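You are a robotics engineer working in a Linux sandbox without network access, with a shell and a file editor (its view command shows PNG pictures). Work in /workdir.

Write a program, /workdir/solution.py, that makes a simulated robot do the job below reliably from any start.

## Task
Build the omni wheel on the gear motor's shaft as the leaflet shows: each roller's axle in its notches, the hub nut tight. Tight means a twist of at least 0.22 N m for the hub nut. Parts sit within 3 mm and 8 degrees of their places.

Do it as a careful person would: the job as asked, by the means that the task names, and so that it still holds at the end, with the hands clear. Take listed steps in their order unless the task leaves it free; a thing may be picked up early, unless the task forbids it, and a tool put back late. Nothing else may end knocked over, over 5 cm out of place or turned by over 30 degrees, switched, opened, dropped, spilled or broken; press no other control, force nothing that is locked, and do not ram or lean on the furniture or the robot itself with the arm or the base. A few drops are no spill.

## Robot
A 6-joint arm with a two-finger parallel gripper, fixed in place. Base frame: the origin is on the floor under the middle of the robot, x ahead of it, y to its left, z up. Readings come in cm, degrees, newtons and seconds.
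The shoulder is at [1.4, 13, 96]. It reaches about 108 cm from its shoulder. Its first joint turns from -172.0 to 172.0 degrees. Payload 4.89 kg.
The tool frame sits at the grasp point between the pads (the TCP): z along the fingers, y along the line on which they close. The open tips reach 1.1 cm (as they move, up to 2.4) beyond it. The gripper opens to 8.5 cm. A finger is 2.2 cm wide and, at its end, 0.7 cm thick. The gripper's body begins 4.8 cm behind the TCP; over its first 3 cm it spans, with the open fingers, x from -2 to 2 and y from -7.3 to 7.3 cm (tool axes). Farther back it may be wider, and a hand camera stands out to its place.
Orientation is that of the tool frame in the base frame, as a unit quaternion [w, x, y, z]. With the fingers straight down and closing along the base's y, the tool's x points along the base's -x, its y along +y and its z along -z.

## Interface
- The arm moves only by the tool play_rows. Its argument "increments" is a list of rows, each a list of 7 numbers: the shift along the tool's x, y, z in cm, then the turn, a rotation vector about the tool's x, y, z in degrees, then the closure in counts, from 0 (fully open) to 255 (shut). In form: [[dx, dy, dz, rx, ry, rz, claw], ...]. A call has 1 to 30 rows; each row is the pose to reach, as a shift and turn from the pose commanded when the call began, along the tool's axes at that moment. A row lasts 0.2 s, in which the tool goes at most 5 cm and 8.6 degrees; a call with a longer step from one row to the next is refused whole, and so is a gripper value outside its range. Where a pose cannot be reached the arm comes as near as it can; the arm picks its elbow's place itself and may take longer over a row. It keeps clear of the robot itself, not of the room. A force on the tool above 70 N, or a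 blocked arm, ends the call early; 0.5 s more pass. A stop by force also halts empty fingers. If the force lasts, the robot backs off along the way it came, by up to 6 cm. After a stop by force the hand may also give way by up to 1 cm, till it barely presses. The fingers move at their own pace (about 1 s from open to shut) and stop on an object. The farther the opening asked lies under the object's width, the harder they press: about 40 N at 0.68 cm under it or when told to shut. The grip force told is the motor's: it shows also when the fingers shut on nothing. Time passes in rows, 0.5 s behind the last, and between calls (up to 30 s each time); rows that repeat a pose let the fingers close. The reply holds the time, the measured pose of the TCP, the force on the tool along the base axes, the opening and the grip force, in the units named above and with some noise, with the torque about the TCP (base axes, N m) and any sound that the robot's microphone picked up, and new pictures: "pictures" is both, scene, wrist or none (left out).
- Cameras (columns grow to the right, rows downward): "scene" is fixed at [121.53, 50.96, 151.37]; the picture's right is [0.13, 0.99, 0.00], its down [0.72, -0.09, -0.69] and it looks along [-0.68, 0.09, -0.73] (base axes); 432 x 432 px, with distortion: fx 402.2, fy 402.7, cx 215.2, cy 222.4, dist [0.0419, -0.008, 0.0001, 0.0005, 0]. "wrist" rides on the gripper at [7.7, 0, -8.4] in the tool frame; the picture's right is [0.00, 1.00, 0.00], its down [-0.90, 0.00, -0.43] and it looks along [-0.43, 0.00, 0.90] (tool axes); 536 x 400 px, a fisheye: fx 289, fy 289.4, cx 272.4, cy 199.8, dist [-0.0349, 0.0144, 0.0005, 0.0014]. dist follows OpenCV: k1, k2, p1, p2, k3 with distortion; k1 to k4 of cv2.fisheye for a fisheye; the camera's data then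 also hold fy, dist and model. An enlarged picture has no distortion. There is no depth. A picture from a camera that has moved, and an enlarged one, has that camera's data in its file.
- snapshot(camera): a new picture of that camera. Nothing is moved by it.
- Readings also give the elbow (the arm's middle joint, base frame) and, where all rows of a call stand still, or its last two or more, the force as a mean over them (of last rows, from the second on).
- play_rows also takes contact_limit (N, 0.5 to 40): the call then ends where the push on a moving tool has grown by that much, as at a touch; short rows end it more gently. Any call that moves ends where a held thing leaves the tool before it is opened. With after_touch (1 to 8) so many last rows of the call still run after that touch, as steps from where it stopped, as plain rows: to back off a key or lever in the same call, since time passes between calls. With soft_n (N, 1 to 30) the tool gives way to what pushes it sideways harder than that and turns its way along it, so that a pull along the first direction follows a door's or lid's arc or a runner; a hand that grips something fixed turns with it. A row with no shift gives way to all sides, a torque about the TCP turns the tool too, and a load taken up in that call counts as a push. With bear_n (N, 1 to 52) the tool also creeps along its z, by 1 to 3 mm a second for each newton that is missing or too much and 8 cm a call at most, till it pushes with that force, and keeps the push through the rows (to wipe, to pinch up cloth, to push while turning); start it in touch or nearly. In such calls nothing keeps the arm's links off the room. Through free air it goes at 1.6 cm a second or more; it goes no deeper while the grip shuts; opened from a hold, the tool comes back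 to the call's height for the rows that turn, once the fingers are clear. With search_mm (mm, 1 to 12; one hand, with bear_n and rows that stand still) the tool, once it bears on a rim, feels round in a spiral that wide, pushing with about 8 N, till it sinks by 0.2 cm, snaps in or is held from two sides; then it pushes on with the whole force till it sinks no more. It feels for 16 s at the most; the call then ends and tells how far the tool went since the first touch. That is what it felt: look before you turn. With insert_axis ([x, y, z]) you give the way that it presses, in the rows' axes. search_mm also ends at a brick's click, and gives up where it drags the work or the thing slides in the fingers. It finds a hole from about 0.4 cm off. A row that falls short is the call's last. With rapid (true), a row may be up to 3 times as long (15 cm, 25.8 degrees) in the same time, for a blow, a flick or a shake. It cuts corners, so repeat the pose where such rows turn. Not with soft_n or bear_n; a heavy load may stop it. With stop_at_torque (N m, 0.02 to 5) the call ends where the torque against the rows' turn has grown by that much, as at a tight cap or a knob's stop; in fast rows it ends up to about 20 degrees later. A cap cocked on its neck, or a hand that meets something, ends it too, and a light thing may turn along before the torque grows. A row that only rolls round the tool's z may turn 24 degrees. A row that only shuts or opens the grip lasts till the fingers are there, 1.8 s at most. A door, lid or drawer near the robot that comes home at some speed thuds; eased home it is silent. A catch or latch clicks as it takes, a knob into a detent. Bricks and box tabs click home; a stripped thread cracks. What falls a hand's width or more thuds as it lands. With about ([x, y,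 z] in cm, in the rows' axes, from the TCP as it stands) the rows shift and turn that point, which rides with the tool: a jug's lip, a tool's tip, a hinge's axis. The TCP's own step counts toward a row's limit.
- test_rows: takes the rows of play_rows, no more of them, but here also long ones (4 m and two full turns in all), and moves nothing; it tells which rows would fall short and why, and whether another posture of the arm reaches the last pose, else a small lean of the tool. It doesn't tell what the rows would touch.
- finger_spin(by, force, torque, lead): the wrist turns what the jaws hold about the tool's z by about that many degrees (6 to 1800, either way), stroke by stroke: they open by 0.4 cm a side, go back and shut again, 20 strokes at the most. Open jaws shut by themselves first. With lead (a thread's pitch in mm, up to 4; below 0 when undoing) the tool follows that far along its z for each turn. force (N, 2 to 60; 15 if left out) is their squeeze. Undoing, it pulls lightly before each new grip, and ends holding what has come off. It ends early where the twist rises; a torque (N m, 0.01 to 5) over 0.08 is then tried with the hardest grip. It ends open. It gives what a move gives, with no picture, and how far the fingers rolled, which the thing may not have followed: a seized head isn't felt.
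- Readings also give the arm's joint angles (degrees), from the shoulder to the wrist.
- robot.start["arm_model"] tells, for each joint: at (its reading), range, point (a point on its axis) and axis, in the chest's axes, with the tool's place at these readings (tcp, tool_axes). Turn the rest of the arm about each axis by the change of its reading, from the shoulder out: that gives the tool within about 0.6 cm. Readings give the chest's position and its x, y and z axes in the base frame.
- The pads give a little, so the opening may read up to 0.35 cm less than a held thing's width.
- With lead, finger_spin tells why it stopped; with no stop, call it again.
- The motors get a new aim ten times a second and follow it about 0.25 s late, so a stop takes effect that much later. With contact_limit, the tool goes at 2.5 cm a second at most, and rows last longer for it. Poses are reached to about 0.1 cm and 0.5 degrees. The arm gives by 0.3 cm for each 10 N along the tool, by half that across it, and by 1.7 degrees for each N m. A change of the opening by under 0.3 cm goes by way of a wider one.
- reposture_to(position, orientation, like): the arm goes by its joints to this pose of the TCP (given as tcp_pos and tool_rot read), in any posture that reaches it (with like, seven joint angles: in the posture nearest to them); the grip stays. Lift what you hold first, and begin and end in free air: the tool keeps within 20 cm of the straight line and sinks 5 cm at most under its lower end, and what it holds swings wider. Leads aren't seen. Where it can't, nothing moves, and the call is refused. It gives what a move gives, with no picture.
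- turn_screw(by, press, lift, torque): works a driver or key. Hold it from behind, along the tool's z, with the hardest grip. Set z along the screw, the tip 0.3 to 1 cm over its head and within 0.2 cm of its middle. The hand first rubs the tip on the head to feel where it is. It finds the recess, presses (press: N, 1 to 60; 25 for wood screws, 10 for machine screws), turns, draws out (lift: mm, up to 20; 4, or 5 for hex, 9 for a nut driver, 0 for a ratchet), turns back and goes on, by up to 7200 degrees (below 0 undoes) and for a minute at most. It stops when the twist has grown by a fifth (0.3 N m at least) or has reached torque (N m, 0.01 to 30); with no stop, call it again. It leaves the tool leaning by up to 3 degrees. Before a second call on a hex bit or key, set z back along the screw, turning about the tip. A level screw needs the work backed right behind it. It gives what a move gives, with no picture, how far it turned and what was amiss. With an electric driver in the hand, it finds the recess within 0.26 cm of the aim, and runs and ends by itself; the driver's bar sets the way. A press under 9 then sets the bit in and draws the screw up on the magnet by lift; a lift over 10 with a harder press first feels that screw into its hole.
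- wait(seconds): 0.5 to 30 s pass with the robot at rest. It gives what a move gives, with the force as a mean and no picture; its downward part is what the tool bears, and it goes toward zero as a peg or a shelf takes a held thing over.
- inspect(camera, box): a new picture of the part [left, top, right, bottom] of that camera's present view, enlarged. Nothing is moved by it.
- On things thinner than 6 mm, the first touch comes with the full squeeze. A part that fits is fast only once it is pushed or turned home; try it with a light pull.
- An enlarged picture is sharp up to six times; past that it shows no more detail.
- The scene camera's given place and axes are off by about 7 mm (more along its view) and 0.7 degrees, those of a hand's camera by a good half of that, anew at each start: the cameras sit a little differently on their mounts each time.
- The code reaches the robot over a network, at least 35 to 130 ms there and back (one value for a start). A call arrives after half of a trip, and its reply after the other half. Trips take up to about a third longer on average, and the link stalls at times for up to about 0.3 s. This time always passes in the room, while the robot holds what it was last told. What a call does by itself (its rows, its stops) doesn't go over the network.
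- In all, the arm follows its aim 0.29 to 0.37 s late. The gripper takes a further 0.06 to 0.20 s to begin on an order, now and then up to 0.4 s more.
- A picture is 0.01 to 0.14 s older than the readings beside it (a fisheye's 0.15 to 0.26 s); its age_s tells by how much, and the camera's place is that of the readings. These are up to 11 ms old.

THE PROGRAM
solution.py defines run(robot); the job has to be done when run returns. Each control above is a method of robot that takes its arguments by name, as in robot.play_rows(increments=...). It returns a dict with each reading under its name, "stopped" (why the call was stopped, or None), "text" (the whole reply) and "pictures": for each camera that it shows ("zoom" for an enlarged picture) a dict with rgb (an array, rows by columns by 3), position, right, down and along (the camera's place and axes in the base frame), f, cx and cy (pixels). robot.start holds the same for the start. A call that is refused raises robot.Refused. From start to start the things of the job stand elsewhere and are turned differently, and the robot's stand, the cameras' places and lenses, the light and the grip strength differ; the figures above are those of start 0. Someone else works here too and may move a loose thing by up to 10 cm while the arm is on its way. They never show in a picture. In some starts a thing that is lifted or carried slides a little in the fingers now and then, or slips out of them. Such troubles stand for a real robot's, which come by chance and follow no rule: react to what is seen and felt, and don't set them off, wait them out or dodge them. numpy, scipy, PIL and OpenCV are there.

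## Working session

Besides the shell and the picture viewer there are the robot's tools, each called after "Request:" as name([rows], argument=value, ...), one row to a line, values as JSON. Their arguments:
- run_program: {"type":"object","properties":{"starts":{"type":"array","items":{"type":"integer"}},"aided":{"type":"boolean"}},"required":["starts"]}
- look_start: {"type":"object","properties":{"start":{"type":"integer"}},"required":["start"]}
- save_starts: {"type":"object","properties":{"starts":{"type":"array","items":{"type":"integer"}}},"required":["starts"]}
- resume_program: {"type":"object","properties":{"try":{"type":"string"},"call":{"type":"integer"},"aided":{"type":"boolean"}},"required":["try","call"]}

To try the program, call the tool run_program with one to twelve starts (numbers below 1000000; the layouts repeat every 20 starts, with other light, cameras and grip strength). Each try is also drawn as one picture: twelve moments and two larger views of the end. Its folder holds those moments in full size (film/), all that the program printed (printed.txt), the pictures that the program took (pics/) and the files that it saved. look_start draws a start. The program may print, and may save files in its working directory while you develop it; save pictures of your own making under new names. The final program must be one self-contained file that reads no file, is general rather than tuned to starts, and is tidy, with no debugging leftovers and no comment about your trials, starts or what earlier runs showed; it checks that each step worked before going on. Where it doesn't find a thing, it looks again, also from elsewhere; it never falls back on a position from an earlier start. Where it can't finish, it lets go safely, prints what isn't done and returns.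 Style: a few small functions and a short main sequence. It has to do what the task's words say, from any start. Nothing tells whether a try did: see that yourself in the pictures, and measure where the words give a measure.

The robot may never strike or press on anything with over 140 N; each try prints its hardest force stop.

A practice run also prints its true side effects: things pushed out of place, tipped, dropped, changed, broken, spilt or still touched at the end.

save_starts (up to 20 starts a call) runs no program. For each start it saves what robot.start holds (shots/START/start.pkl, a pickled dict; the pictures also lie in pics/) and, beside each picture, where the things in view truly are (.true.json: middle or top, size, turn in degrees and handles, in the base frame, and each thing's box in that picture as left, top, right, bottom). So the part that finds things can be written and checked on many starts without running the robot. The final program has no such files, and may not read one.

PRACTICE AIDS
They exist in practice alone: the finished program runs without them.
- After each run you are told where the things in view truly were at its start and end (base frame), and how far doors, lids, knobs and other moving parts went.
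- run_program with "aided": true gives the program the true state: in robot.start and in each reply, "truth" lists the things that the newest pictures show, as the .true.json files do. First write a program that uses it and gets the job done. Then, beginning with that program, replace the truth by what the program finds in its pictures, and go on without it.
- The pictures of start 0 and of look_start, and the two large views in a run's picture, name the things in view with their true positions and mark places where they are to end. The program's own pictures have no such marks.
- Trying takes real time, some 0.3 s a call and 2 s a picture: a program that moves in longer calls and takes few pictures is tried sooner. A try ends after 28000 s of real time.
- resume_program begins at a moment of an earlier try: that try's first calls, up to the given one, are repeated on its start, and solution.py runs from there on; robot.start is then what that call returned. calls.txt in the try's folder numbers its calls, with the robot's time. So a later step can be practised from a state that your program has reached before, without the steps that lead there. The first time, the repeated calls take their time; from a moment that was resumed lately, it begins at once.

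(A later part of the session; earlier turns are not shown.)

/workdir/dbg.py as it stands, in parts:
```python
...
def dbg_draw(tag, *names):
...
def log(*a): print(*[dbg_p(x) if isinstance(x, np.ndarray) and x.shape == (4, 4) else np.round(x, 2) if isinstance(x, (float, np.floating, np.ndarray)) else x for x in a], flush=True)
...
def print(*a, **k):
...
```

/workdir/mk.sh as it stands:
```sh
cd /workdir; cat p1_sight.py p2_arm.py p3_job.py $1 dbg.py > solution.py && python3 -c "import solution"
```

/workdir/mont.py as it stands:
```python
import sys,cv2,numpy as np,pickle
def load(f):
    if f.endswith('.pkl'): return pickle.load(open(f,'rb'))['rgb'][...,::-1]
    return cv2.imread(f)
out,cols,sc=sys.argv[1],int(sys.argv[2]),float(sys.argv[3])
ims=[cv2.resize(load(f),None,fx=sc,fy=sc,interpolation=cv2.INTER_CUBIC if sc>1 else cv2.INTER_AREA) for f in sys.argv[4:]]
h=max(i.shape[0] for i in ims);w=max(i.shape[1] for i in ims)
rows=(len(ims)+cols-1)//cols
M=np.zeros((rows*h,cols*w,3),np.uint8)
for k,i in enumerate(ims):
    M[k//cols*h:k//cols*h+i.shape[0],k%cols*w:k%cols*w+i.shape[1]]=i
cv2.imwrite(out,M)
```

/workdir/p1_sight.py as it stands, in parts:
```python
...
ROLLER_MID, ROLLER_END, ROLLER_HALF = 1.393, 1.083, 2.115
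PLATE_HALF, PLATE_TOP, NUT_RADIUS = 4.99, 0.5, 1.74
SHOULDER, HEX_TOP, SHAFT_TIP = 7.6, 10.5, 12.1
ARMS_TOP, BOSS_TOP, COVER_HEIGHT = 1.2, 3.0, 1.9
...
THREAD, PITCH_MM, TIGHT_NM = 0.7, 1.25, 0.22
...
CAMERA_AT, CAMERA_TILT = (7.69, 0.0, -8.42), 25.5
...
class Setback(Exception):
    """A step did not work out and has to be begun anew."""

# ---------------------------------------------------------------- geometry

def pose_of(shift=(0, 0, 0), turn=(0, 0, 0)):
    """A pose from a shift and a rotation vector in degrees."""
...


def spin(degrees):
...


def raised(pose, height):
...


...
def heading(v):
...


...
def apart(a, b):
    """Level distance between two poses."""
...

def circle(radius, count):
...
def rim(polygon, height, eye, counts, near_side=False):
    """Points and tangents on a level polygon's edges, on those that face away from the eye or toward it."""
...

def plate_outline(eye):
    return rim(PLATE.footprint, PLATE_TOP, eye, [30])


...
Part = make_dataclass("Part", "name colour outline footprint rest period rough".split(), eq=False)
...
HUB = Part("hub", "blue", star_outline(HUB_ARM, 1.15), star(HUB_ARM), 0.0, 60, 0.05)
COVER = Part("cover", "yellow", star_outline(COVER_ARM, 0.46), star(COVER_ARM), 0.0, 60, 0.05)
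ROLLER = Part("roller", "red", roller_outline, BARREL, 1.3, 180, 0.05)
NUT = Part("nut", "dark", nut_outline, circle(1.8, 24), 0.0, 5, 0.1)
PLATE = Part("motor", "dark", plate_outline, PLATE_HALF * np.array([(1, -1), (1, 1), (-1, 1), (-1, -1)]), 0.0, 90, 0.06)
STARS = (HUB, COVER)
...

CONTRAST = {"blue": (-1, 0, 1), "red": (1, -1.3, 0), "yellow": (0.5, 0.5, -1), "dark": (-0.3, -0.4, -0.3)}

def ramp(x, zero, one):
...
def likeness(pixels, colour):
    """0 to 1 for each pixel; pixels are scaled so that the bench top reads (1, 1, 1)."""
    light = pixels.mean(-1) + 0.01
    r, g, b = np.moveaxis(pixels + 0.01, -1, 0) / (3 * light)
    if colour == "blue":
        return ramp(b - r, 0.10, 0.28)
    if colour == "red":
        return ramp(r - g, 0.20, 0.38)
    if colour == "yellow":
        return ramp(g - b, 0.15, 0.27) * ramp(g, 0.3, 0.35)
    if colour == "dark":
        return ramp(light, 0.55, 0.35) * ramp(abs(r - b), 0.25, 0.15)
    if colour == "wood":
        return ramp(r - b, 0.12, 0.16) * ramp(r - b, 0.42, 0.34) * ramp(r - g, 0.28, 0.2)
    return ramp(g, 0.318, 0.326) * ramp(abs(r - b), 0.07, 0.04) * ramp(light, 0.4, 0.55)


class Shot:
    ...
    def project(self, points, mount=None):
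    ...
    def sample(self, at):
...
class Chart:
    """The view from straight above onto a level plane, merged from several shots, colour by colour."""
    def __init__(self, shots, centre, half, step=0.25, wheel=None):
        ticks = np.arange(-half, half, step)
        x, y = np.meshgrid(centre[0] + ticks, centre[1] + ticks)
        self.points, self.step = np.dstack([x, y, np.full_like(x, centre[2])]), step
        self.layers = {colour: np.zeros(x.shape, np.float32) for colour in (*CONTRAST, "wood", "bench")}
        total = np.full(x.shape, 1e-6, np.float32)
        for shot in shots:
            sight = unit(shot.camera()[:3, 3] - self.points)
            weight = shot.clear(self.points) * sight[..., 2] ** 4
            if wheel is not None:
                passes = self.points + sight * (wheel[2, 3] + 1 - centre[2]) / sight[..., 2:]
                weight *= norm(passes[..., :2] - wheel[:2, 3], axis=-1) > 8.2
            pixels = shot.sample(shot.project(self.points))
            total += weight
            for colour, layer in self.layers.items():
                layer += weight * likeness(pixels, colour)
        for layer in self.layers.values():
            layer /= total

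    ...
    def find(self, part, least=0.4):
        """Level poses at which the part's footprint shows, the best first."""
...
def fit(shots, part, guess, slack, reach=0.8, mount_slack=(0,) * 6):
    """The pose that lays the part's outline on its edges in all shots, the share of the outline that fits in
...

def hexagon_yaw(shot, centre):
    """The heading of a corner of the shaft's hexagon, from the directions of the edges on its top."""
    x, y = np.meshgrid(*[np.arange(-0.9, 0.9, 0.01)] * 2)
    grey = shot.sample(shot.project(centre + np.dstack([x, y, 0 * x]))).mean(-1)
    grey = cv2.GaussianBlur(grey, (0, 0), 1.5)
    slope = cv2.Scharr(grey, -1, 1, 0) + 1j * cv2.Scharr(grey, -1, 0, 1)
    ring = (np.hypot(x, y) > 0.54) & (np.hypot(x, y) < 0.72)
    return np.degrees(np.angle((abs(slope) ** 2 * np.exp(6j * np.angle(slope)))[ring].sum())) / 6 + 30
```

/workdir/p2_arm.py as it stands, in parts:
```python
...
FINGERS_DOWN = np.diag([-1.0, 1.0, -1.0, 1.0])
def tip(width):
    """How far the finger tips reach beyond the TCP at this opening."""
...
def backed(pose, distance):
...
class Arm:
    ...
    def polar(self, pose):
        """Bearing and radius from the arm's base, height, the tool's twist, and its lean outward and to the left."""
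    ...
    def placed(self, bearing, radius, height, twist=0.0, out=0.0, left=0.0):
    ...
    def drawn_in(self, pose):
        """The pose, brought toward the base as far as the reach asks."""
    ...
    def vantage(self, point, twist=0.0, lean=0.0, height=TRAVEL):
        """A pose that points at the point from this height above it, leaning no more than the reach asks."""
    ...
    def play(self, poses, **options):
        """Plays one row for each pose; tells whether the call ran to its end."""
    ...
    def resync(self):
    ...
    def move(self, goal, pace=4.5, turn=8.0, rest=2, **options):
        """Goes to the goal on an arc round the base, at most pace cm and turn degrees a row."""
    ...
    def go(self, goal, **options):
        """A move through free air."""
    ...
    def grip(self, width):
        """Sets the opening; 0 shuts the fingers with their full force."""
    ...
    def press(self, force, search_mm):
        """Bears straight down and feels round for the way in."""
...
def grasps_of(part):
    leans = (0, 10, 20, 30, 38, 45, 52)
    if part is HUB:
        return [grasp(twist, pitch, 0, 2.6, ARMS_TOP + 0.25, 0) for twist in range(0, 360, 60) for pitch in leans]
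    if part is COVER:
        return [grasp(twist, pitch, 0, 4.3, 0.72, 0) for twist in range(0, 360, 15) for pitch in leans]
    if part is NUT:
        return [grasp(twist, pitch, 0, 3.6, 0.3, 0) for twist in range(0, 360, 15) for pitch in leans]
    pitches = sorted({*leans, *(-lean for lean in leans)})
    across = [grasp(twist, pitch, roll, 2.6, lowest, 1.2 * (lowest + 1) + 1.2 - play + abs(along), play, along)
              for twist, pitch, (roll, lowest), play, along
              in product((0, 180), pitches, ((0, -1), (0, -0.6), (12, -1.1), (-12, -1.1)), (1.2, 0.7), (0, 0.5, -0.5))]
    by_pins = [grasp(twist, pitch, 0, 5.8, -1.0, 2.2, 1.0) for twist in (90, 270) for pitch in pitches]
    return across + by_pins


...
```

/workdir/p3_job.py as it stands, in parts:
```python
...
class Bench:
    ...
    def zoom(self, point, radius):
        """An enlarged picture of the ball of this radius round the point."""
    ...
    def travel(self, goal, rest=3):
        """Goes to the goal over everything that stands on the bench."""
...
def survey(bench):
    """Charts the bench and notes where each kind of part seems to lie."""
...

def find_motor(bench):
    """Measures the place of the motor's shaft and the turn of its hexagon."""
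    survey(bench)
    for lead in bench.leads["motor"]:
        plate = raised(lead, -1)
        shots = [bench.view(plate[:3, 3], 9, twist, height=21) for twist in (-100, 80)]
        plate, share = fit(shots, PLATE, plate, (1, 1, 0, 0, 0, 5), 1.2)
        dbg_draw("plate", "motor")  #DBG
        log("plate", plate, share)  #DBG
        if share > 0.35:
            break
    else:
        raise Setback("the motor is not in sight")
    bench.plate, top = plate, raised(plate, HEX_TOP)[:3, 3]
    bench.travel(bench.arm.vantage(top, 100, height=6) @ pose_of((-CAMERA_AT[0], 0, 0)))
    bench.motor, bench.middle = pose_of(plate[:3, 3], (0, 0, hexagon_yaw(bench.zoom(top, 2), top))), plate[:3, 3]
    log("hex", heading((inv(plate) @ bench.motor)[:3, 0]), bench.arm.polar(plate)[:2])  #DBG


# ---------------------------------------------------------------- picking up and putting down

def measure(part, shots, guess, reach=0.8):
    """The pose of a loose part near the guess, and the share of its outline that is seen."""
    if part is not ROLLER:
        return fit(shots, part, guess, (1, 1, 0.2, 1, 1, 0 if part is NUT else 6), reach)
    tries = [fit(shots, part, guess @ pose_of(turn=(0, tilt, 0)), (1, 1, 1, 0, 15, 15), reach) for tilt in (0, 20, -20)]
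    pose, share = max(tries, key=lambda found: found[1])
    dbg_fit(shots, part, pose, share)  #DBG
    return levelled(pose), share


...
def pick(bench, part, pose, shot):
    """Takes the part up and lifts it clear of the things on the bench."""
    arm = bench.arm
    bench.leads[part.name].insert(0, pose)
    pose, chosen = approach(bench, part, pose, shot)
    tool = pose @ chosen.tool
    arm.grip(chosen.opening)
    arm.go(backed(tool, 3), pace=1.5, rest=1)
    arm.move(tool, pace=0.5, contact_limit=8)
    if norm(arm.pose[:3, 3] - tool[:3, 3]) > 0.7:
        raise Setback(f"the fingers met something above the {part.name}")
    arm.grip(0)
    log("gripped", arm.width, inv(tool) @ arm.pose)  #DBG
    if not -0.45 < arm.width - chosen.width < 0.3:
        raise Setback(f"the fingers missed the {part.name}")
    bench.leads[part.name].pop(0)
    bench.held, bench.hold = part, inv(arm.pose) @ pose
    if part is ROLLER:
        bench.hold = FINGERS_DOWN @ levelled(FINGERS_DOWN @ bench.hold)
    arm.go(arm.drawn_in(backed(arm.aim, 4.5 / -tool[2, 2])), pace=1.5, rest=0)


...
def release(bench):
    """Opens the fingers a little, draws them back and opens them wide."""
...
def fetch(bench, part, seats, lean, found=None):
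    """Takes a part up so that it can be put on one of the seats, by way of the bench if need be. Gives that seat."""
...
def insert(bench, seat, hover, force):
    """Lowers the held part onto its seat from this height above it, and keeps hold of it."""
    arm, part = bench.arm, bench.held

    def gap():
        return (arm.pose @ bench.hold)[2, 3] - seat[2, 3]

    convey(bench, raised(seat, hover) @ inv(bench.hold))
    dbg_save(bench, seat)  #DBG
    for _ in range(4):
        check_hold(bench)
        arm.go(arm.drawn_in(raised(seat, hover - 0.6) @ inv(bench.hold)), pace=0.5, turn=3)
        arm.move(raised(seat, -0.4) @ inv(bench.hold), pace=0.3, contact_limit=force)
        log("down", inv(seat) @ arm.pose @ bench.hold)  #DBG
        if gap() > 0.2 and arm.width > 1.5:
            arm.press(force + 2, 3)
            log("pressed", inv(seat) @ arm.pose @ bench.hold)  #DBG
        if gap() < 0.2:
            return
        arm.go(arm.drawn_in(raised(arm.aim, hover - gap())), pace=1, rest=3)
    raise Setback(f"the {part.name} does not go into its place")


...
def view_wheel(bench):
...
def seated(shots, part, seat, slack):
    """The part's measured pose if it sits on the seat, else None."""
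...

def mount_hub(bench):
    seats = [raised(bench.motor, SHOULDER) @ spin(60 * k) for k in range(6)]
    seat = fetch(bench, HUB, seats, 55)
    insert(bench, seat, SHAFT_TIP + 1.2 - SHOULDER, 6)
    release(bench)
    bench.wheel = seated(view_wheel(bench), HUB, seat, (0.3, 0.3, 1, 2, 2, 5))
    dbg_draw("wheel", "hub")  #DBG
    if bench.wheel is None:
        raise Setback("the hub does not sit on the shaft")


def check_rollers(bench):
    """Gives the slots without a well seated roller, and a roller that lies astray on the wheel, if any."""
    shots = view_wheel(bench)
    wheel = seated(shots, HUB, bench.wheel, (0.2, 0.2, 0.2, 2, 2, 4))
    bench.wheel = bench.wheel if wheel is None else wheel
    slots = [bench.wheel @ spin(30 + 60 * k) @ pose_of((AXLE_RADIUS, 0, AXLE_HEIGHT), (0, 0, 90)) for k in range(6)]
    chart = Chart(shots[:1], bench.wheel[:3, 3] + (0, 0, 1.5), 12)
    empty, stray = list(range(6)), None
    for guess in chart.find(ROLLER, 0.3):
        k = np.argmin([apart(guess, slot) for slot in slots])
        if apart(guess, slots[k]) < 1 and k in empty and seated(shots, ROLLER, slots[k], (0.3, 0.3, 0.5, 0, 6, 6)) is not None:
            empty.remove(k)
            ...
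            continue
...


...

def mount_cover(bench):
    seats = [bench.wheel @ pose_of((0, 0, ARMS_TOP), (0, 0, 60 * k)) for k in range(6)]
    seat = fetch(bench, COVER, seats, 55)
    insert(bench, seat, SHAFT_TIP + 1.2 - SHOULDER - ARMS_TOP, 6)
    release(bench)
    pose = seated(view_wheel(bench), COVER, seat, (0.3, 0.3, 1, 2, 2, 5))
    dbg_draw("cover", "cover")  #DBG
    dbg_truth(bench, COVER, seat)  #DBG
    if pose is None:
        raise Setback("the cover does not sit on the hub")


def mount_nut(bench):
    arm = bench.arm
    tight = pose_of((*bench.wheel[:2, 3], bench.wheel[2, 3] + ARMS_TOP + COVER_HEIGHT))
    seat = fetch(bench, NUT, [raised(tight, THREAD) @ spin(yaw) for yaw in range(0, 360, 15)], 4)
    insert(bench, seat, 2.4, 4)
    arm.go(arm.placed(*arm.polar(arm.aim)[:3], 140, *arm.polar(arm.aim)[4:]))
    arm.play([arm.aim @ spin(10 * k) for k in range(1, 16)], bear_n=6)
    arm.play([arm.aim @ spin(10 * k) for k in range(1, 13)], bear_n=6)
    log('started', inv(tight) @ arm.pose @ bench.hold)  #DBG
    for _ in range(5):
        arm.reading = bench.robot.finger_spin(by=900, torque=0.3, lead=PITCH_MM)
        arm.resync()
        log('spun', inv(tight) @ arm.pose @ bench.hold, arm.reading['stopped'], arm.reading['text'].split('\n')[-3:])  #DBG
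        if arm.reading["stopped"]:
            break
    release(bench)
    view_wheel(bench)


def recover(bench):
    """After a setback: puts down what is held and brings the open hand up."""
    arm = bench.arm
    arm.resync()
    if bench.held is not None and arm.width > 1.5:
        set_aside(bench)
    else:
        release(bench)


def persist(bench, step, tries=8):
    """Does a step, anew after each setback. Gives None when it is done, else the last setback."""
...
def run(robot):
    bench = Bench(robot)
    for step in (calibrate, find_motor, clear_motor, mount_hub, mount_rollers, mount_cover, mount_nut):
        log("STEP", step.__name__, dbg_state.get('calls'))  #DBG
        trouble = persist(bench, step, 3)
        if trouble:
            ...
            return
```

```bash
cd /workdir && grep "probe\|hold\|truth" runs/013_start0/log.txt
```

```text
hold [-0.04 0.02 0.07 | -0.6 0.3 -0.0] 0.76
      truth err [-0.05  0.03 -0.13] yaw -0.5 tilt 0
probe 0 0 axial 0.14 outward 0.05 gap 0.25
probe -0.1 0 axial -0.08 outward -0.08 gap 1.27
probe 0.1 0 axial 0.20 outward -0.04 gap 1.27
probe -0.2 0 axial -0.24 outward -0.05 gap 1.31
probe 0.2 0 axial 0.27 outward 0.06 gap 1.27
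probe -0.3 0 axial -0.24 outward 0.00 gap 1.31
probe 0.3 0 axial 0.23 outward -0.04 gap 1.26
hold [-0.02 0.02 -0.05 | -0.0 -0.3 0.0] 0.76
      truth err [-0.08  0.03 -0.15] yaw -0.4 tilt 0
probe 0 -0.15 axial -0.03 outward -0.10 gap 0.32
probe -0.1 -0.15 axial -0.06 outward -0.14 gap 0.40
probe 0.1 -0.15 axial 0.12 outward -0.14 gap 1.30
probe -0.2 -0.15 axial -0.26 outward -0.08 gap 1.26
probe 0.2 -0.15 axial 0.26 outward -0.13 gap 1.32
probe -0.3 -0.15 axial -0.30 outward -0.19 gap 1.32
probe 0.3 -0.15 axial 0.34 outward -0.14 gap 1.31
hold [0.02 -0.02 0.03 | 0.1 0.3 0.0] 0.78
      truth err [ 0.01  0.06 -0.1 ] yaw 0.2 tilt 0
probe 0 0.15 axial -0.02 outward 0.04 gap 0.36
probe -0.1 0.15 axial -0.07 outward 0.03 gap 0.29
probe 0.1 0.15 axial 0.22 outward 0.13 gap 1.30
probe -0.2 0.15 axial -0.10 outward 0.06 gap 1.27
probe 0.2 0.15 axial 0.21 outward 0.21 gap 0.50
probe -0.3 0.15 axial -0.36 outward 0.14 gap 1.37
probe 0.3 0.15 axial 0.25 outward 0.17 gap 1.20
hold [-0.04 -0.01 0.04 | -0.0 0.2 -0.0] 0.79
      truth err [ 0.02  0.06 -0.08] yaw 0.1 tilt 0
probe 0 0.3 axial -0.04 outward 0.30 gap 1.34
probe -0.1 0.3 axial -0.07 outward 0.28 gap 0.59
probe 0.1 0.3 axial 0.01 outward 0.32 gap 0.55
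probe -0.2 0.3 axial -0.15 outward 0.20 gap 1.25
probe 0.2 0.3 axial 0.24 outward 0.23 gap 1.36
probe -0.3 0.3 axial -0.21 outward 0.23 gap 1.37
probe 0.3 0.3 axial 0.32 outward 0.19 gap 1.36
hold [0.02 -0.01 -0.04 | -0.0 -0.5 0.0] 0.79
      truth err [ 0.03  0.04 -0.13] yaw -0.0 tilt 1
```

```bash
cd /workdir && cat > ed.py <<'E'
class Ed:
    def __init__(s,f): s.f=f; s.s=open(f).read()
    def rep(s,a,b):
        assert s.s.count(a)==1,(s.s.count(a),a)
        s.s=s.s.replace(a,b); return s
    def cut(s,a,b,new):
        i=s.s.index(a); j=s.s.index(b,i) if b else len(s.s); s.s=s.s[:i]+new+s.s[j:]; return s
    def save(s): open(s.f,'w').write(s.s)
E
python3 - <<'E'
from ed import Ed
e=Ed('p1_sight.py')
e.rep('PLATE_HALF, PLATE_TOP, NUT_RADIUS = 4.99, 0.5, 1.74','PLATE_HALF, GEARBOX_RADIUS, NUT_RADIUS = 5.0, 1.85, 1.74')
e.rep('SHOULDER, HEX_TOP, SHAFT_TIP = 7.6, 10.5, 12.1','GEARBOX_TOP, SHOULDER, HEX_TOP, SHAFT_TIP = 6.95, 7.6, 10.5, 12.1')
e.rep('''def plate_outline(eye):
    return rim(PLATE.footprint, PLATE_TOP, eye, [30])''','''def gearbox_outline(eye):
    return rim(circle(GEARBOX_RADIUS, 96), GEARBOX_TOP, eye, [1])''')
e.rep('PLATE = Part("motor", "dark", plate_outline, PLATE_HALF * np.array([(1, -1), (1, 1), (-1, 1), (-1, -1)]), 0.0, 90, 0.06)',
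'''PLATE = Part("plate", "dark", None, PLATE_HALF * np.array([(1, -1), (1, 1), (-1, 1), (-1, -1)]), 0.0, 90, 0.0)
GEARBOX = Part("gearbox", "bright", gearbox_outline, circle(GEARBOX_RADIUS, 24), 0.0, 5, 0.04)''')
e.rep('CONTRAST = {"blue": (-1, 0, 1), "red": (1, -1.3, 0), "yellow": (0.5, 0.5, -1), "dark": (-0.3, -0.4, -0.3)}',
'''CONTRAST = {"blue": (-1, 0, 1), "red": (1, -1.3, 0), "yellow": (0.5, 0.5, -1), "dark": (-0.3, -0.4, -0.3),
            "bright": (0, 0.5, 0.5)}''')
e.rep('''    if colour == "wood":''','''    if colour == "bright":
        return ramp(light * (g + b), 0.27, 0.42)
    if colour == "wood":''')
e.rep('for colour in (*CONTRAST, "wood", "bench")}','for colour in ("blue", "red", "yellow", "dark", "wood", "bench")}')
e.save()
e=Ed('p2_arm.py')
e.rep('3.6, 0.3, 0)','3.55, 0.35, 0, 1.6)')
e.save()
e=Ed('p3_job.py')
e.cut('def find_motor','# ------','''def find_motor(bench):
    """Measures the place of the motor's shaft and the turn of its hexagon from straight above."""
    survey(bench)
    for lead in bench.leads["plate"]:
        motor, shots = raised(lead, -1), []
        for twist in (100, -100):
            top = raised(motor, HEX_TOP)[:3, 3]
            bench.travel(bench.arm.vantage(top, twist, height=6) @ pose_of((-CAMERA_AT[0], 0, 0)))
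            shots.append(bench.zoom(top, 2.6))
            motor, share = fit(shots, GEARBOX, motor, (1, 1, 0, 0, 0, 0), 1.2)
            log("motor", motor, share, (inv(lead) @ motor)[:2, 3])  #DBG
        dbg_draw("motor", "gearbox")  #DBG
        if share > 0.4:
            bench.plate, bench.middle = motor, motor[:3, 3]
            bench.motor = pose_of(motor[:3, 3], (0, 0, hexagon_yaw(shots, raised(motor, HEX_TOP)[:3, 3])))
            log("hex", heading(bench.motor[:3, 0]), bench.arm.polar(motor)[:2])  #DBG
            return
    raise Setback("the motor is not in sight")


''')
e.rep('''        return fit(shots, part, guess, (1, 1, 0.2, 1, 1, 0 if part is NUT else 6), reach)''',
'''        return fit(shots, part, guess, (1, 1, 0.3, 2, 2, 0) if part is NUT else (1, 1, 1, 8, 8, 6), reach)''')
e.rep('''    arm.go(arm.drawn_in(backed(arm.aim, 4.5 / -tool[2, 2])), pace=1.5, rest=0)''','''    lift = 4.5
    if part is not ROLLER and apart(pose, bench.motor) < 1.5:
        lift = bench.level + SHAFT_TIP + 1.2 - pose[2, 3]
    arm.go(arm.drawn_in(raised(arm.aim, lift) if lift != 4.5 else backed(arm.aim, lift / -tool[2, 2])), pace=1.5, rest=0)''')
e.rep('''        if gap() > 0.2 and arm.width > 1.5:''','''        if gap() > 0.25 and arm.width > 1.5:''').rep("        if gap() < 0.2:\n","        if gap() < 0.25:\n")
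e.cut('def mount_hub','def check_rollers','''def on_motor(bench, part):
    """Seeks the hub, the cover or the nut on the shaft or on the wheel. Gives its pose and a picture, or None."""
    shots, least, best = view_wheel(bench), 0.4, None
    for height in np.arange(SHOULDER, SHAFT_TIP + 1):
        chart = Chart(shots, raised(bench.motor, height + 1)[:3, 3], 12)
        for guess in chart.find(part, 0.25)[:1]:
            pose, share = measure(part, shots, raised(guess, -1), 1.2)
            log("on motor?", pose, share)  #DBG
            if share > least and pose[2, 3] > bench.level + 5:
                least, best = share, (pose, shots[0])
    return best


def mount_star(bench, part, seat):
    """Puts the hub or the cover on its seat, at any sixth of a turn. Gives its measured pose."""
    found = on_motor(bench, part) if bench.setbacks else None
    seat = fetch(bench, part, [seat @ spin(60 * k) for k in range(6)], 55, found)
    insert(bench, seat, bench.level + SHAFT_TIP + 1.2 - seat[2, 3], 6)
    release(bench)
    pose = seated(view_wheel(bench), part, seat, (0.3, 0.3, 1, 2, 2, 5))
    dbg_draw("mounted", part.name)  #DBG
    if pose is None:
        raise Setback(f"the {part.name} does not sit in its place")
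    return pose


def mount_hub(bench):
    bench.wheel = mount_star(bench, HUB, raised(bench.motor, SHOULDER))


''')
e.cut('def mount_cover','def recover','''def mount_cover(bench):
    mount_star(bench, COVER, raised(bench.wheel, ARMS_TOP))


def nut_seat(bench, height):
    return raised(bench.motor, SHOULDER + ARMS_TOP + COVER_HEIGHT + height)


def start_nut(bench):
    """Sets the nut on the shaft and turns it under a light push till a light pull shows that the thread holds."""
    arm = bench.arm
    found = on_motor(bench, NUT) if bench.setbacks else None
    seat = fetch(bench, NUT, [nut_seat(bench, THREAD) @ spin(yaw) for yaw in range(0, 360, 15)], 5, found)
    insert(bench, seat, 2.4, 4)
    for _ in range(3):
        centre = arm.pose @ bench.hold
        arm.go(centre @ spin(130 - arm.polar(arm.aim)[3]) @ inv(centre) @ arm.aim)
        for _ in range(2):
            arm.play([centre @ spin(-7.5 * k) @ inv(centre) @ arm.aim for k in range(1, 19)], bear_n=6)
        arm.go(raised(arm.aim, 0.2), pace=0.2)
        fast = not arm.move(raised(arm.aim, 0.6), pace=0.1, contact_limit=4)
        log('started', inv(seat) @ arm.pose @ bench.hold, fast, arm.reading['ft_force'])  #DBG
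        if fast and arm.width > 1.5:
            arm.grip(5.2)
            bench.held = None
            return
        arm.press(6, 3)
    raise Setback("the nut does not take the thread")


def tighten_nut(bench):
    """Runs the nut down till the twist rises, and checks that it then lies on the cover."""
    arm = bench.arm
    bearing, radius, height = arm.polar(nut_seat(bench, 0.8 + tip(3.5)))[:3]
    if bench.setbacks:
        bench.travel(arm.placed(bearing, radius, height + 3))
    for _ in range(6):
        arm.go(arm.placed(bearing, radius, height, np.clip(arm.polar(arm.aim)[3], -150, 130)), pace=1)
        arm.reading = bench.robot.finger_spin(by=900, torque=TIGHT_NM + 0.08, lead=PITCH_MM)
        arm.resync()
        log('spun', inv(nut_seat(bench, 0.8 + tip(3.5))) @ arm.pose @ FINGERS_DOWN, arm.reading['stopped'], arm.reading['text'].split('\\n')[-3:-1])  #DBG
        if arm.reading["stopped"]:
            break
    tight = "torque asked" in (arm.reading["stopped"] or "")
    release(bench)
    pose = seated(view_wheel(bench), NUT, nut_seat(bench, 0), (0.2, 0.2, 0.5, 2, 2, 0))
    dbg_draw("nut", "nut")  #DBG
    if not tight or pose is None:
        raise Setback("the nut is not tight on the cover")


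''')
e.rep('mount_cover, mount_nut)','mount_cover, start_nut, tighten_nut)').rep('persist(bench, step, 3)','persist(bench, step, 6)')
e.s=e.s.rstrip('\n')+'\n    print("Done.")\n'
e.save()
e=Ed('p1_sight.py')
e.cut('def hexagon_yaw',None,'''def hexagon_yaw(shots, centre):
    """The heading of a corner of the shaft's hexagon, from the directions of the edges on its top."""
    x, y = np.meshgrid(*[np.arange(-0.9, 0.9, 0.01)] * 2)
    band, total = (np.hypot(x, y) > 0.54) & (np.hypot(x, y) < 0.72), 0
    for shot in shots:
        grey = cv2.GaussianBlur(shot.sample(shot.project(centre + np.dstack([x, y, 0 * x]))).mean(-1), (0, 0), 1.5)
        slope = cv2.Scharr(grey, -1, 1, 0) + 1j * cv2.Scharr(grey, -1, 0, 1)
        total += (abs(slope) ** 2 * np.exp(6j * np.angle(slope)))[band].sum()
    return np.degrees(np.angle(total)) / 6 + 30
''')
e.save()
E
sh mk.sh
```

```text
(no output)
```

Request:
run_program(starts=[1,2,3,4,5,7,8,9], aided=true)

```text
start 1: the program ran to its end; ended at 876 s after 465 calls; force stops 0; side effects: none; picture: runs/014_start1/film.png
truly, at the start (base frame, cm): notched hub middle [33.1, 67.8, 75.5], turned -161.0 degrees; hub cover middle [77.0, 72.8, 74.9], turned 75.0 degrees; roller middle [26.4, 49.7, 75.3], turned -69.0 degrees; roller middle [60.6, 61.2, 75.3], turned -52.0 degrees; roller middle [42.9, 52.9, 76.2], turned -93.0 degrees; roller middle [58.3, 48.0, 76.1], turned 33.0 degrees; roller middle [57.7, 69.1, 75.9], turned 98.0 degrees; roller middle [48.4, 76.5, 75.3], turned 84.0 degrees; hub nut middle [78.8, 56.6, 74.8], turned 12.0 degrees; roller board middle [54.8, 51.5, 74.5], turned -3.0 degrees
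truly, at the end (base frame, cm): notched hub middle [53.0, 66.8, 83.1], turned -180.0 degrees; hub cover middle [53.0, 66.8, 83.7], turned 60.0 degrees; roller middle [59.0, 66.9, 82.4], turned 0.0 degrees; roller middle [56.1, 61.6, 82.4], turned -60.0 degrees; roller middle [55.9, 72.0, 82.4], turned -120.0 degrees; roller middle [50.0, 61.7, 82.4], turned -120.0 degrees; roller middle [50.0, 72.0, 82.4], turned 120.0 degrees; roller middle [47.0, 66.8, 82.4], turned -180.0 degrees; hub nut middle [53.0, 66.8, 85.5], turned 11.0 degrees; roller board middle [54.8, 51.5, 74.5], turned -3.0 degrees; leaflet middle [54.9, 94.0, 87.3], turned 0.0 degrees; laser scanner middle [19.5, 72.8, 75.9], turned 0.0 degrees; thumb nut middle [18.5, 63.8, 74.8], turned -90.0 degrees; thumb nut middle [18.5, 57.8, 74.8], turned -90.0 degrees; thumb nut middle [18.5, 51.8, 74.8], turned -90.0 degrees
SETBACK find_motor the motor is not in sight 34
SETBACK find_motor the motor is not in sight 57
Done.

start 2: the program ran to its end; ended at 353 s after 196 calls; force stops 0; side effects: none; picture: runs/014_start2/film.png
truly, at the start (base frame, cm): notched hub middle [22.9, 67.1, 75.5], turned 25.0 degrees; hub cover middle [72.5, 58.9, 74.9], turned -116.0 degrees; roller middle [24.9, 43.9, 76.1], turned 75.0 degrees; roller middle [46.3, 58.2, 75.9], turned -163.0 degrees; roller middle [55.1, 66.4, 75.3], turned 130.0 degrees; roller middle [38.2, 62.2, 75.9], turned -71.0 degrees; roller middle [48.2, 43.7, 76.1], turned -76.0 degrees; roller middle [37.0, 70.1, 75.3], turned -142.0 degrees; hub nut middle [55.9, 57.1, 74.8], turned 68.0 degrees; roller board middle [37.4, 47.1, 74.5], turned 0.0 degrees
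truly, at the end (base frame, cm): notched hub middle [22.9, 67.1, 75.5], turned 25.0 degrees; hub cover middle [72.5, 58.9, 74.9], turned -116.0 degrees; roller middle [24.9, 43.9, 76.1], turned 75.0 degrees; roller middle [46.3, 58.2, 75.9], turned -163.0 degrees; roller middle [55.1, 66.4, 75.3], turned 130.0 degrees; roller middle [38.2, 62.2, 75.9], turned -71.0 degrees; roller middle [48.2, 43.7, 76.1], turned -76.0 degrees; roller middle [37.0, 70.1, 75.3], turned -142.0 degrees; hub nut middle [55.9, 57.1, 74.8], turned 68.0 degrees; roller board middle [37.4, 47.1, 74.5], turned 0.0 degrees; leaflet middle [47.8, 91.0, 87.3], turned -4.0 degrees; thumb nut middle [8.5, 58.8, 74.8], turned -90.0 degrees; laser scanner middle [9.5, 67.8, 75.9], turned 0.0 degrees; thumb nut middle [8.5, 52.8, 74.8], turned -90.0 degrees; thumb nut middle [8.5, 46.8, 74.8], turned -90.0 degrees
SETBACK find_motor the motor is not in sight 33
SETBACK find_motor the motor is not in sight 56
SETBACK find_motor the motor is not in sight 91
SETBACK find_motor the motor is not in sight 126
SETBACK find_motor the motor is not in sight 161
SETBACK find_motor the motor is not in sight 196
Not done: find_motor the motor is not in sight

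start 3: the program ran to its end; ended at 943 s after 471 calls; force stops 0; side effects: none; picture: runs/014_start3/film.png
truly, at the start (base frame, cm): notched hub middle [33.3, 71.1, 75.5], turned 30.0 degrees; hub cover middle [73.5, 73.5, 74.9], turned -44.0 degrees; roller middle [61.6, 60.6, 75.3], turned 170.0 degrees; roller middle [42.2, 47.5, 75.7], turned -12.0 degrees; roller middle [50.1, 49.5, 76.1], turned -72.0 degrees; roller middle [24.4, 49.7, 75.3], turned -37.0 degrees; roller middle [50.7, 62.8, 75.9], turned -124.0 degrees; roller middle [89.0, 57.9, 75.3], turned -139.0 degrees; hub nut middle [77.1, 59.6, 74.8], turned 145.0 degrees; thumb nut middle [18.5, 51.8, 74.8], turned -90.0 degrees; stereo camera middle [8.5, 51.3, 75.3], turned 0.0 degrees; thumb nut middle [18.5, 57.8, 74.8], turned -90.0 degrees; camera mast middle [-3.2, 52.3, 79.9], turned 0.0 degrees; stop cap middle [9.5, 57.8, 75.2], turned 0.0 degrees; thumb nut middle [18.5, 63.8, 74.8], turned -90.0 degrees; roller board middle [49.0, 52.5, 74.5], turned 0.0 degrees
truly, at the end (base frame, cm): notched hub middle [53.0, 66.8, 83.1], turned 0.0 degrees; hub cover middle [53.0, 66.8, 83.7], turned -60.0 degrees; roller middle [55.9, 61.6, 82.4], turned 121.0 degrees; roller middle [50.0, 61.6, 82.4], turned -120.0 degrees; roller middle [56.0, 72.0, 82.4], turned -120.0 degrees; roller middle [50.0, 71.9, 82.4], turned -60.0 degrees; roller middle [47.0, 66.8, 82.4], turned 1.0 degrees; roller middle [59.0, 66.7, 82.4], turned 0.0 degrees; hub nut middle [53.0, 66.8, 85.5], turned 127.0 degrees; roller board middle [49.0, 52.5, 74.5], turned 0.0 degrees; leaflet middle [50.5, 98.1, 87.3], turned 6.0 degrees; laser scanner middle [19.5, 72.8, 75.9],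 turned 0.0 degrees; thumb nut middle [18.5, 63.8, 74.8], turned -90.0 degrees; thumb nut middle [18.5, 57.8, 74.8], turned -90.0 degrees; thumb nut middle [18.5, 51.8, 74.8], turned -90.0 degrees
SETBACK find_motor the motor is not in sight 34
SETBACK find_motor the motor is not in sight 57
Done.

start 4: the program ran to its end; ended at 335 s after 196 calls; force stops 0; side effects: none; picture: runs/014_start4/film.png
truly, at the start (base frame, cm): notched hub middle [32.2, 64.8, 75.5], turned -178.0 degrees; hub cover middle [72.0, 69.5, 74.9], turned -87.0 degrees; roller middle [24.9, 48.2, 75.3], turned -42.0 degrees; roller middle [44.2, 66.3, 75.3], turned -51.0 degrees; roller middle [47.3, 57.6, 75.7], turned 76.0 degrees; roller middle [64.5, 62.8, 75.4], turned -175.0 degrees; roller middle [58.4, 71.0, 75.3], turned -118.0 degrees; roller middle [71.9, 50.9, 75.3], turned 89.0 degrees; hub nut middle [84.4, 52.6, 74.8], turned 5.0 degrees; thumb nut middle [18.5, 58.8, 74.8], turned -90.0 degrees; thumb nut middle [18.5, 52.8, 74.8], turned -90.0 degrees; laser scanner middle [19.5, 67.8, 75.9], turned 0.0 degrees; stop cap middle [9.5, 52.8, 75.2], turned 0.0 degrees; thumb nut middle [18.5, 46.8, 74.8], turned -90.0 degrees; camera mast middle [-3.2, 47.3, 79.9], turned 0.0 degrees; stereo camera middle [8.5, 46.3, 75.3], turned 0.0 degrees
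truly, at the end (base frame, cm): notched hub middle [32.2, 64.8, 75.5], turned -178.0 degrees; hub cover middle [72.0, 69.5, 74.9], turned -87.0 degrees; roller middle [24.9, 48.2, 75.3], turned -42.0 degrees; roller middle [44.2, 66.3, 75.3], turned -51.0 degrees; roller middle [47.3, 57.6, 75.7], turned 76.0 degrees; roller middle [64.5, 62.8, 75.4], turned -175.0 degrees; roller middle [58.4, 71.0, 75.3], turned -118.0 degrees; roller middle [71.9, 50.9, 75.3], turned 89.0 degrees; hub nut middle [84.4, 52.6, 74.8], turned 5.0 degrees; roller board middle [49.0, 47.5, 74.5], turned 0.0 degrees; leaflet middle [45.8, 90.2, 87.3], turned 7.0 degrees; thumb nut middle [18.5, 58.8, 74.8], turned -90.0 degrees; thumb nut middle [18.5, 52.8, 74.8], turned -90.0 degrees; laser scanner middle [19.5, 67.8, 75.9], turned 0.0 degrees; thumb nut middle [18.5, 46.8, 74.8], turned -90.0 degrees
SETBACK find_motor the motor is not in sight 33
SETBACK find_motor the motor is not in sight 56
SETBACK find_motor the motor is not in sight 91
SETBACK find_motor the motor is not in sight 126
SETBACK find_motor the motor is not in sight 161
SETBACK find_motor the motor is not in sight 196
Not done: find_motor the motor is not in sight

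start 5: the program ran to its end; ended at 800 s after 403 calls; force stops 0; side effects: none; picture: runs/014_start5/film.png
truly, at the start (base frame, cm): notched hub middle [42.2, 67.9, 75.5], turned -2.0 degrees; hub cover middle [74.6, 67.2, 74.9], turned -107.0 degrees; roller middle [30.6, 48.2, 75.3], turned -150.0 degrees; roller middle [36.7, 55.8, 75.3], turned -177.0 degrees; roller middle [51.0, 47.5, 76.1], turned 0.0 degrees; roller middle [80.1, 48.5, 75.3], turned -87.0 degrees; roller middle [58.2, 72.9, 75.3], turned 45.0 degrees; roller middle [66.1, 53.9, 75.3], turned 15.0 degrees; hub nut middle [90.7, 57.6, 74.8], turned 39.0 degrees; roller board middle [54.0, 47.5, 74.5], turned 0.0 degrees
truly, at the end (base frame, cm): notched hub middle [58.0, 61.8, 83.1], turned -61.0 degrees; hub cover middle [58.0, 61.8, 83.7], turned -121.0 degrees; roller middle [52.0, 61.8, 82.4], turned 179.0 degrees; roller middle [54.9, 56.7, 82.4], turned 59.0 degrees; roller middle [61.0, 67.0, 82.4], turned -121.0 degrees; roller middle [64.0, 61.7, 82.4], turned -1.0 degrees; roller middle [55.1, 67.1, 82.4], turned -61.0 degrees; roller middle [60.9, 56.6, 82.4], turned -61.0 degrees; hub nut middle [58.0, 61.8, 85.5], turned 17.0 degrees; roller board middle [54.0, 47.5, 74.5], turned 0.0 degrees; leaflet middle [66.8, 90.2, 87.3], turned 5.0 degrees; laser scanner middle [24.5, 67.8, 75.9], turned 0.0 degrees; thumb nut middle [23.5, 58.8, 74.8], turned -90.0 degrees; thumb nut middle [23.5, 52.8, 74.8], turned -90.0 degrees; thumb nut middle [23.5, 46.8, 74.8], turned -90.0 degrees
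SETBACK mount_cover the cover is not where it was 293
Done.

start 7: the program ran to its end; ended at 709 s after 340 calls; force stops 0; side effects: none; picture: runs/014_start7/film.png
truly, at the start (base frame, cm): notched hub middle [28.2, 75.7, 75.5], turned -178.0 degrees; hub cover middle [58.8, 72.4, 74.9], turned 96.0 degrees; roller middle [22.8, 54.8, 76.1], turned -87.0 degrees; roller middle [45.2, 81.0, 75.3], turned 1.0 degrees; roller middle [17.1, 68.1, 75.3], turned 10.0 degrees; roller middle [76.6, 62.7, 75.3], turned 80.0 degrees; roller middle [50.4, 51.3, 75.3], turned -73.0 degrees; roller middle [37.3, 55.5, 76.1], turned -3.0 degrees; hub nut middle [67.5, 60.1, 74.8], turned 138.0 degrees; roller board middle [40.4, 58.1, 74.5], turned 2.0 degrees
truly, at the end (base frame, cm): notched hub middle [43.0, 71.8, 83.1], turned 120.0 degrees; hub cover middle [43.0, 71.8, 83.7], turned 120.0 degrees; roller middle [46.1, 77.0, 82.4], turned 60.0 degrees; roller middle [37.0, 71.8, 82.4], turned 0.0 degrees; roller middle [40.1, 77.0, 82.4], turned -60.0 degrees; roller middle [49.1, 71.7, 82.4], turned 180.0 degrees; roller middle [46.0, 66.6, 82.4], turned -61.0 degrees; roller middle [40.1, 66.6, 82.4], turned 60.0 degrees; hub nut middle [43.0, 71.8, 85.5], turned 127.0 degrees; roller board middle [40.4, 58.1, 74.5], turned 2.0 degrees; leaflet middle [49.8, 101.1, 87.3], turned -15.0 degrees; laser scanner middle [9.5, 77.8, 75.9], turned 0.0 degrees; thumb nut middle [8.5, 68.8, 74.8], turned -90.0 degrees; thumb nut middle [8.5, 62.8, 74.8], turned -90.0 degrees; thumb nut middle [8.5, 56.8, 74.8], turned -90.0 degrees
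Done.

start 8: the program ran to its end; ended at 742 s after 398 calls; force stops 0; side effects: none; picture: runs/014_start8/film.png
truly, at the start (base frame, cm): notched hub middle [38.0, 68.6, 75.5], turned -86.0 degrees; hub cover middle [76.7, 64.0, 74.9], turned 171.0 degrees; roller middle [32.6, 52.6, 75.3], turned 155.0 degrees; roller middle [58.0, 45.2, 76.1], turned 34.0 degrees; roller middle [50.8, 59.2, 75.4], turned 83.0 degrees; roller middle [42.9, 49.9, 76.2], turned -142.0 degrees; roller middle [60.9, 56.8, 75.9], turned -86.0 degrees; roller middle [91.9, 56.2, 75.3], turned 109.0 degrees; hub nut middle [57.0, 74.8, 74.8], turned -29.0 degrees; thumb nut middle [23.5, 58.8, 74.8], turned -90.0 degrees; thumb nut middle [23.5, 52.8, 74.8], turned -90.0 degrees; laser scanner middle [24.5, 67.8, 75.9], turned 0.0 degrees; thumb nut middle [23.5, 46.8, 74.8], turned -90.0 degrees; stop cap middle [14.5, 52.8, 75.2], turned 0.0 degrees; stereo camera middle [13.5, 46.3, 75.3], turned 0.0 degrees; camera mast middle [1.8, 47.3, 79.9], turned 0.0 degrees
truly, at the end (base frame, cm): notched hub middle [58.0, 61.8, 83.1], turned -120.0 degrees; hub cover middle [58.0, 61.8, 83.7], turned -180.0 degrees; roller middle [55.0, 67.0, 82.4], turned 120.0 degrees; roller middle [63.9, 61.8, 82.4], turned 0.0 degrees; roller middle [61.1, 67.0, 82.4], turned 60.0 degrees; roller middle [61.1, 56.6, 82.4], turned 120.0 degrees; roller middle [52.0, 61.8, 82.4], turned 0.0 degrees; roller middle [55.0, 56.7, 82.4], turned 60.0 degrees; hub nut middle [58.0, 61.8, 85.5], turned -61.0 degrees; roller board middle [57.8, 48.5, 74.5], turned 2.0 degrees; leaflet middle [60.6, 90.9, 87.3], turned 5.0 degrees; laser scanner middle [24.5, 67.8,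 75.9], turned 0.0 degrees; thumb nut middle [23.5, 58.8, 74.8], turned -90.0 degrees; thumb nut middle [23.5, 52.8, 74.8], turned -90.0 degrees; thumb nut middle [23.5, 46.8, 74.8], turned -90.0 degrees
SETBACK clear_motor the arm was stopped: stopped in row 8: the held thing left the tool; the commanded pose is now the measured one 46
Done.

start 9: the program ran to its end; ended at 349 s after 198 calls; force stops 0; side effects: none; picture: runs/014_start9/film.png
truly, at the start (base frame, cm): notched hub middle [31.1, 56.6, 75.5], turned -13.0 degrees; hub cover middle [73.2, 61.5, 74.9], turned -89.0 degrees; roller middle [46.0, 46.8, 75.3], turned 68.0 degrees; roller middle [45.5, 64.7, 75.3], turned -116.0 degrees; roller middle [20.2, 40.5, 75.3], turned 57.0 degrees; roller middle [60.0, 59.2, 75.3], turned -6.0 degrees; roller middle [52.5, 43.0, 76.2], turned -27.0 degrees; roller middle [67.2, 36.2, 75.3], turned -65.0 degrees; hub nut middle [62.6, 50.6, 74.8], turned 148.0 degrees; thumb nut middle [13.5, 47.8, 74.8], turned -90.0 degrees; thumb nut middle [13.5, 53.8, 74.8], turned -90.0 degrees; thumb nut middle [13.5, 41.8, 74.8], turned -90.0 degrees; laser scanner middle [14.5, 62.8, 75.9], turned 0.0 degrees; stop cap middle [4.5, 47.8, 75.2], turned 0.0 degrees; stereo camera middle [3.5, 41.3, 75.3], turned 0.0 degrees; roller board middle [47.2, 41.5, 74.5], turned 4.0 degrees
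truly, at the end (base frame, cm): notched hub middle [31.1, 56.6, 75.5], turned -13.0 degrees; hub cover middle [73.2, 61.5, 74.9], turned -89.0 degrees; roller middle [46.0, 46.8, 75.3], turned 68.0 degrees; roller middle [45.5, 64.7, 75.3], turned -116.0 degrees; roller middle [20.2, 40.5, 75.3], turned 57.0 degrees; roller middle [60.0, 59.2, 75.3], turned -6.0 degrees; roller middle [52.5, 43.0, 76.2], turned -27.0 degrees; roller middle [67.2, 36.2, 75.3], turned -65.0 degrees; hub nut middle [62.6, 50.6, 74.8], turned 148.0 degrees; roller board middle [47.2, 41.5, 74.5], turned 4.0 degrees; leaflet middle [50.5, 87.9, 87.3], turned -10.0 degrees; thumb nut middle [13.5, 53.8, 74.8], turned -90.0 degrees; thumb nut middle [13.5, 47.8, 74.8], turned -90.0 degrees; laser scanner middle [14.5, 62.8, 75.9], turned 0.0 degrees; thumb nut middle [13.5, 41.8, 74.8], turned -90.0 degrees
SETBACK find_motor the motor is not in sight 35
SETBACK find_motor the motor is not in sight 58
SETBACK find_motor the motor is not in sight 93
SETBACK find_motor the motor is not in sight 128
SETBACK find_motor the motor is not in sight 163
SETBACK find_motor the motor is not in sight 198
Not done: find_motor the motor is not in sight
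```

```bash
cd /workdir
for s in 1 2 4 9 5; do echo == $s; grep "^survey\|^motor\|^hex" runs/014_start$s/log.txt | head -6; done; python3 mont.py v/a.png 4 0.85 $(for s in 1 2 4 9; do ls runs/014_start$s/dbg/*chart.jpg | head -1; done)
```

```text
== 1
survey {'plate': 1, 'hub': 1, 'cover': 1, 'roller': 7, 'nut': 1}
motor [53.05 66.86 73.96 | 0.0 0.0 0.0] 1.0 [0.43 0.3 ]
motor [53.03 66.83 73.96 | 0.0 0.0 0.0] 0.3 [0.41 0.27]
survey {'plate': 1, 'hub': 1, 'cover': 1, 'roller': 7, 'nut': 1}
motor [53.05 66.87 73.96 | 0.0 0.0 0.0] 0.96 [0.43 0.31]
motor [53.04 66.85 73.96 | 0.0 0.0 0.0] 0.18 [0.42 0.29]
== 2
survey {'plate': 1, 'hub': 1, 'cover': 1, 'roller': 7, 'nut': 1}
motor [43.09 61.84 73.96 | 0.0 0.0 0.0] 0.98 [0.36 0.25]
motor [43.09 61.83 73.96 | 0.0 0.0 0.0] 0.16 [0.35 0.24]
survey {'plate': 1, 'hub': 1, 'cover': 1, 'roller': 7, 'nut': 1}
motor [43.09 61.83 73.96 | 0.0 0.0 0.0] 0.94 [0.36 0.5 ]
motor [43.09 61.82 73.96 | 0.0 0.0 0.0] 0.19 [0.35 0.49]
== 4
survey {'plate': 1, 'hub': 1, 'cover': 1, 'roller': 7, 'nut': 1}
motor [53.05 61.81 73.98 | 0.0 0.0 0.0] 1.0 [0.42 0.26]
motor [53.05 61.81 73.98 | 0.0 0.0 0.0] 0.16 [0.41 0.26]
survey {'plate': 1, 'hub': 1, 'cover': 1, 'roller': 7, 'nut': 1}
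motor [53.03 61.84 73.98 | 0.0 0.0 0.0] 1.0 [0.4  0.29]
motor [53.03 61.83 73.98 | 0.0 0.0 0.0] 0.14 [0.39 0.29]
== 9
survey {'plate': 1, 'hub': 1, 'cover': 1, 'roller': 7, 'nut': 1}
motor [48.05 56.84 73.99 | 0.0 0.0 0.0] 1.0 [0.43 0.27]
motor [48.05 56.83 73.99 | 0.0 0.0 0.0] 0.1 [0.43 0.27]
survey {'plate': 1, 'hub': 1, 'cover': 1, 'roller': 7, 'nut': 1}
motor [48.04 56.84 73.99 | 0.0 0.0 0.0] 1.0 [0.41 0.28]
motor [48.03 56.83 73.99 | 0.0 0.0 0.0] 0.16 [0.41 0.27]
== 5
survey {'plate': 1, 'hub': 1, 'cover': 1, 'roller': 7, 'nut': 1}
motor [58.00 61.78 73.96 | 0.0 0.0 0.0] 1.0 [0.29 0.39]
motor [58.00 61.79 73.96 | 0.0 0.0 0.0] 0.99 [0.28 0.4 ]
hex 30.25 [49.92 80.77]
```

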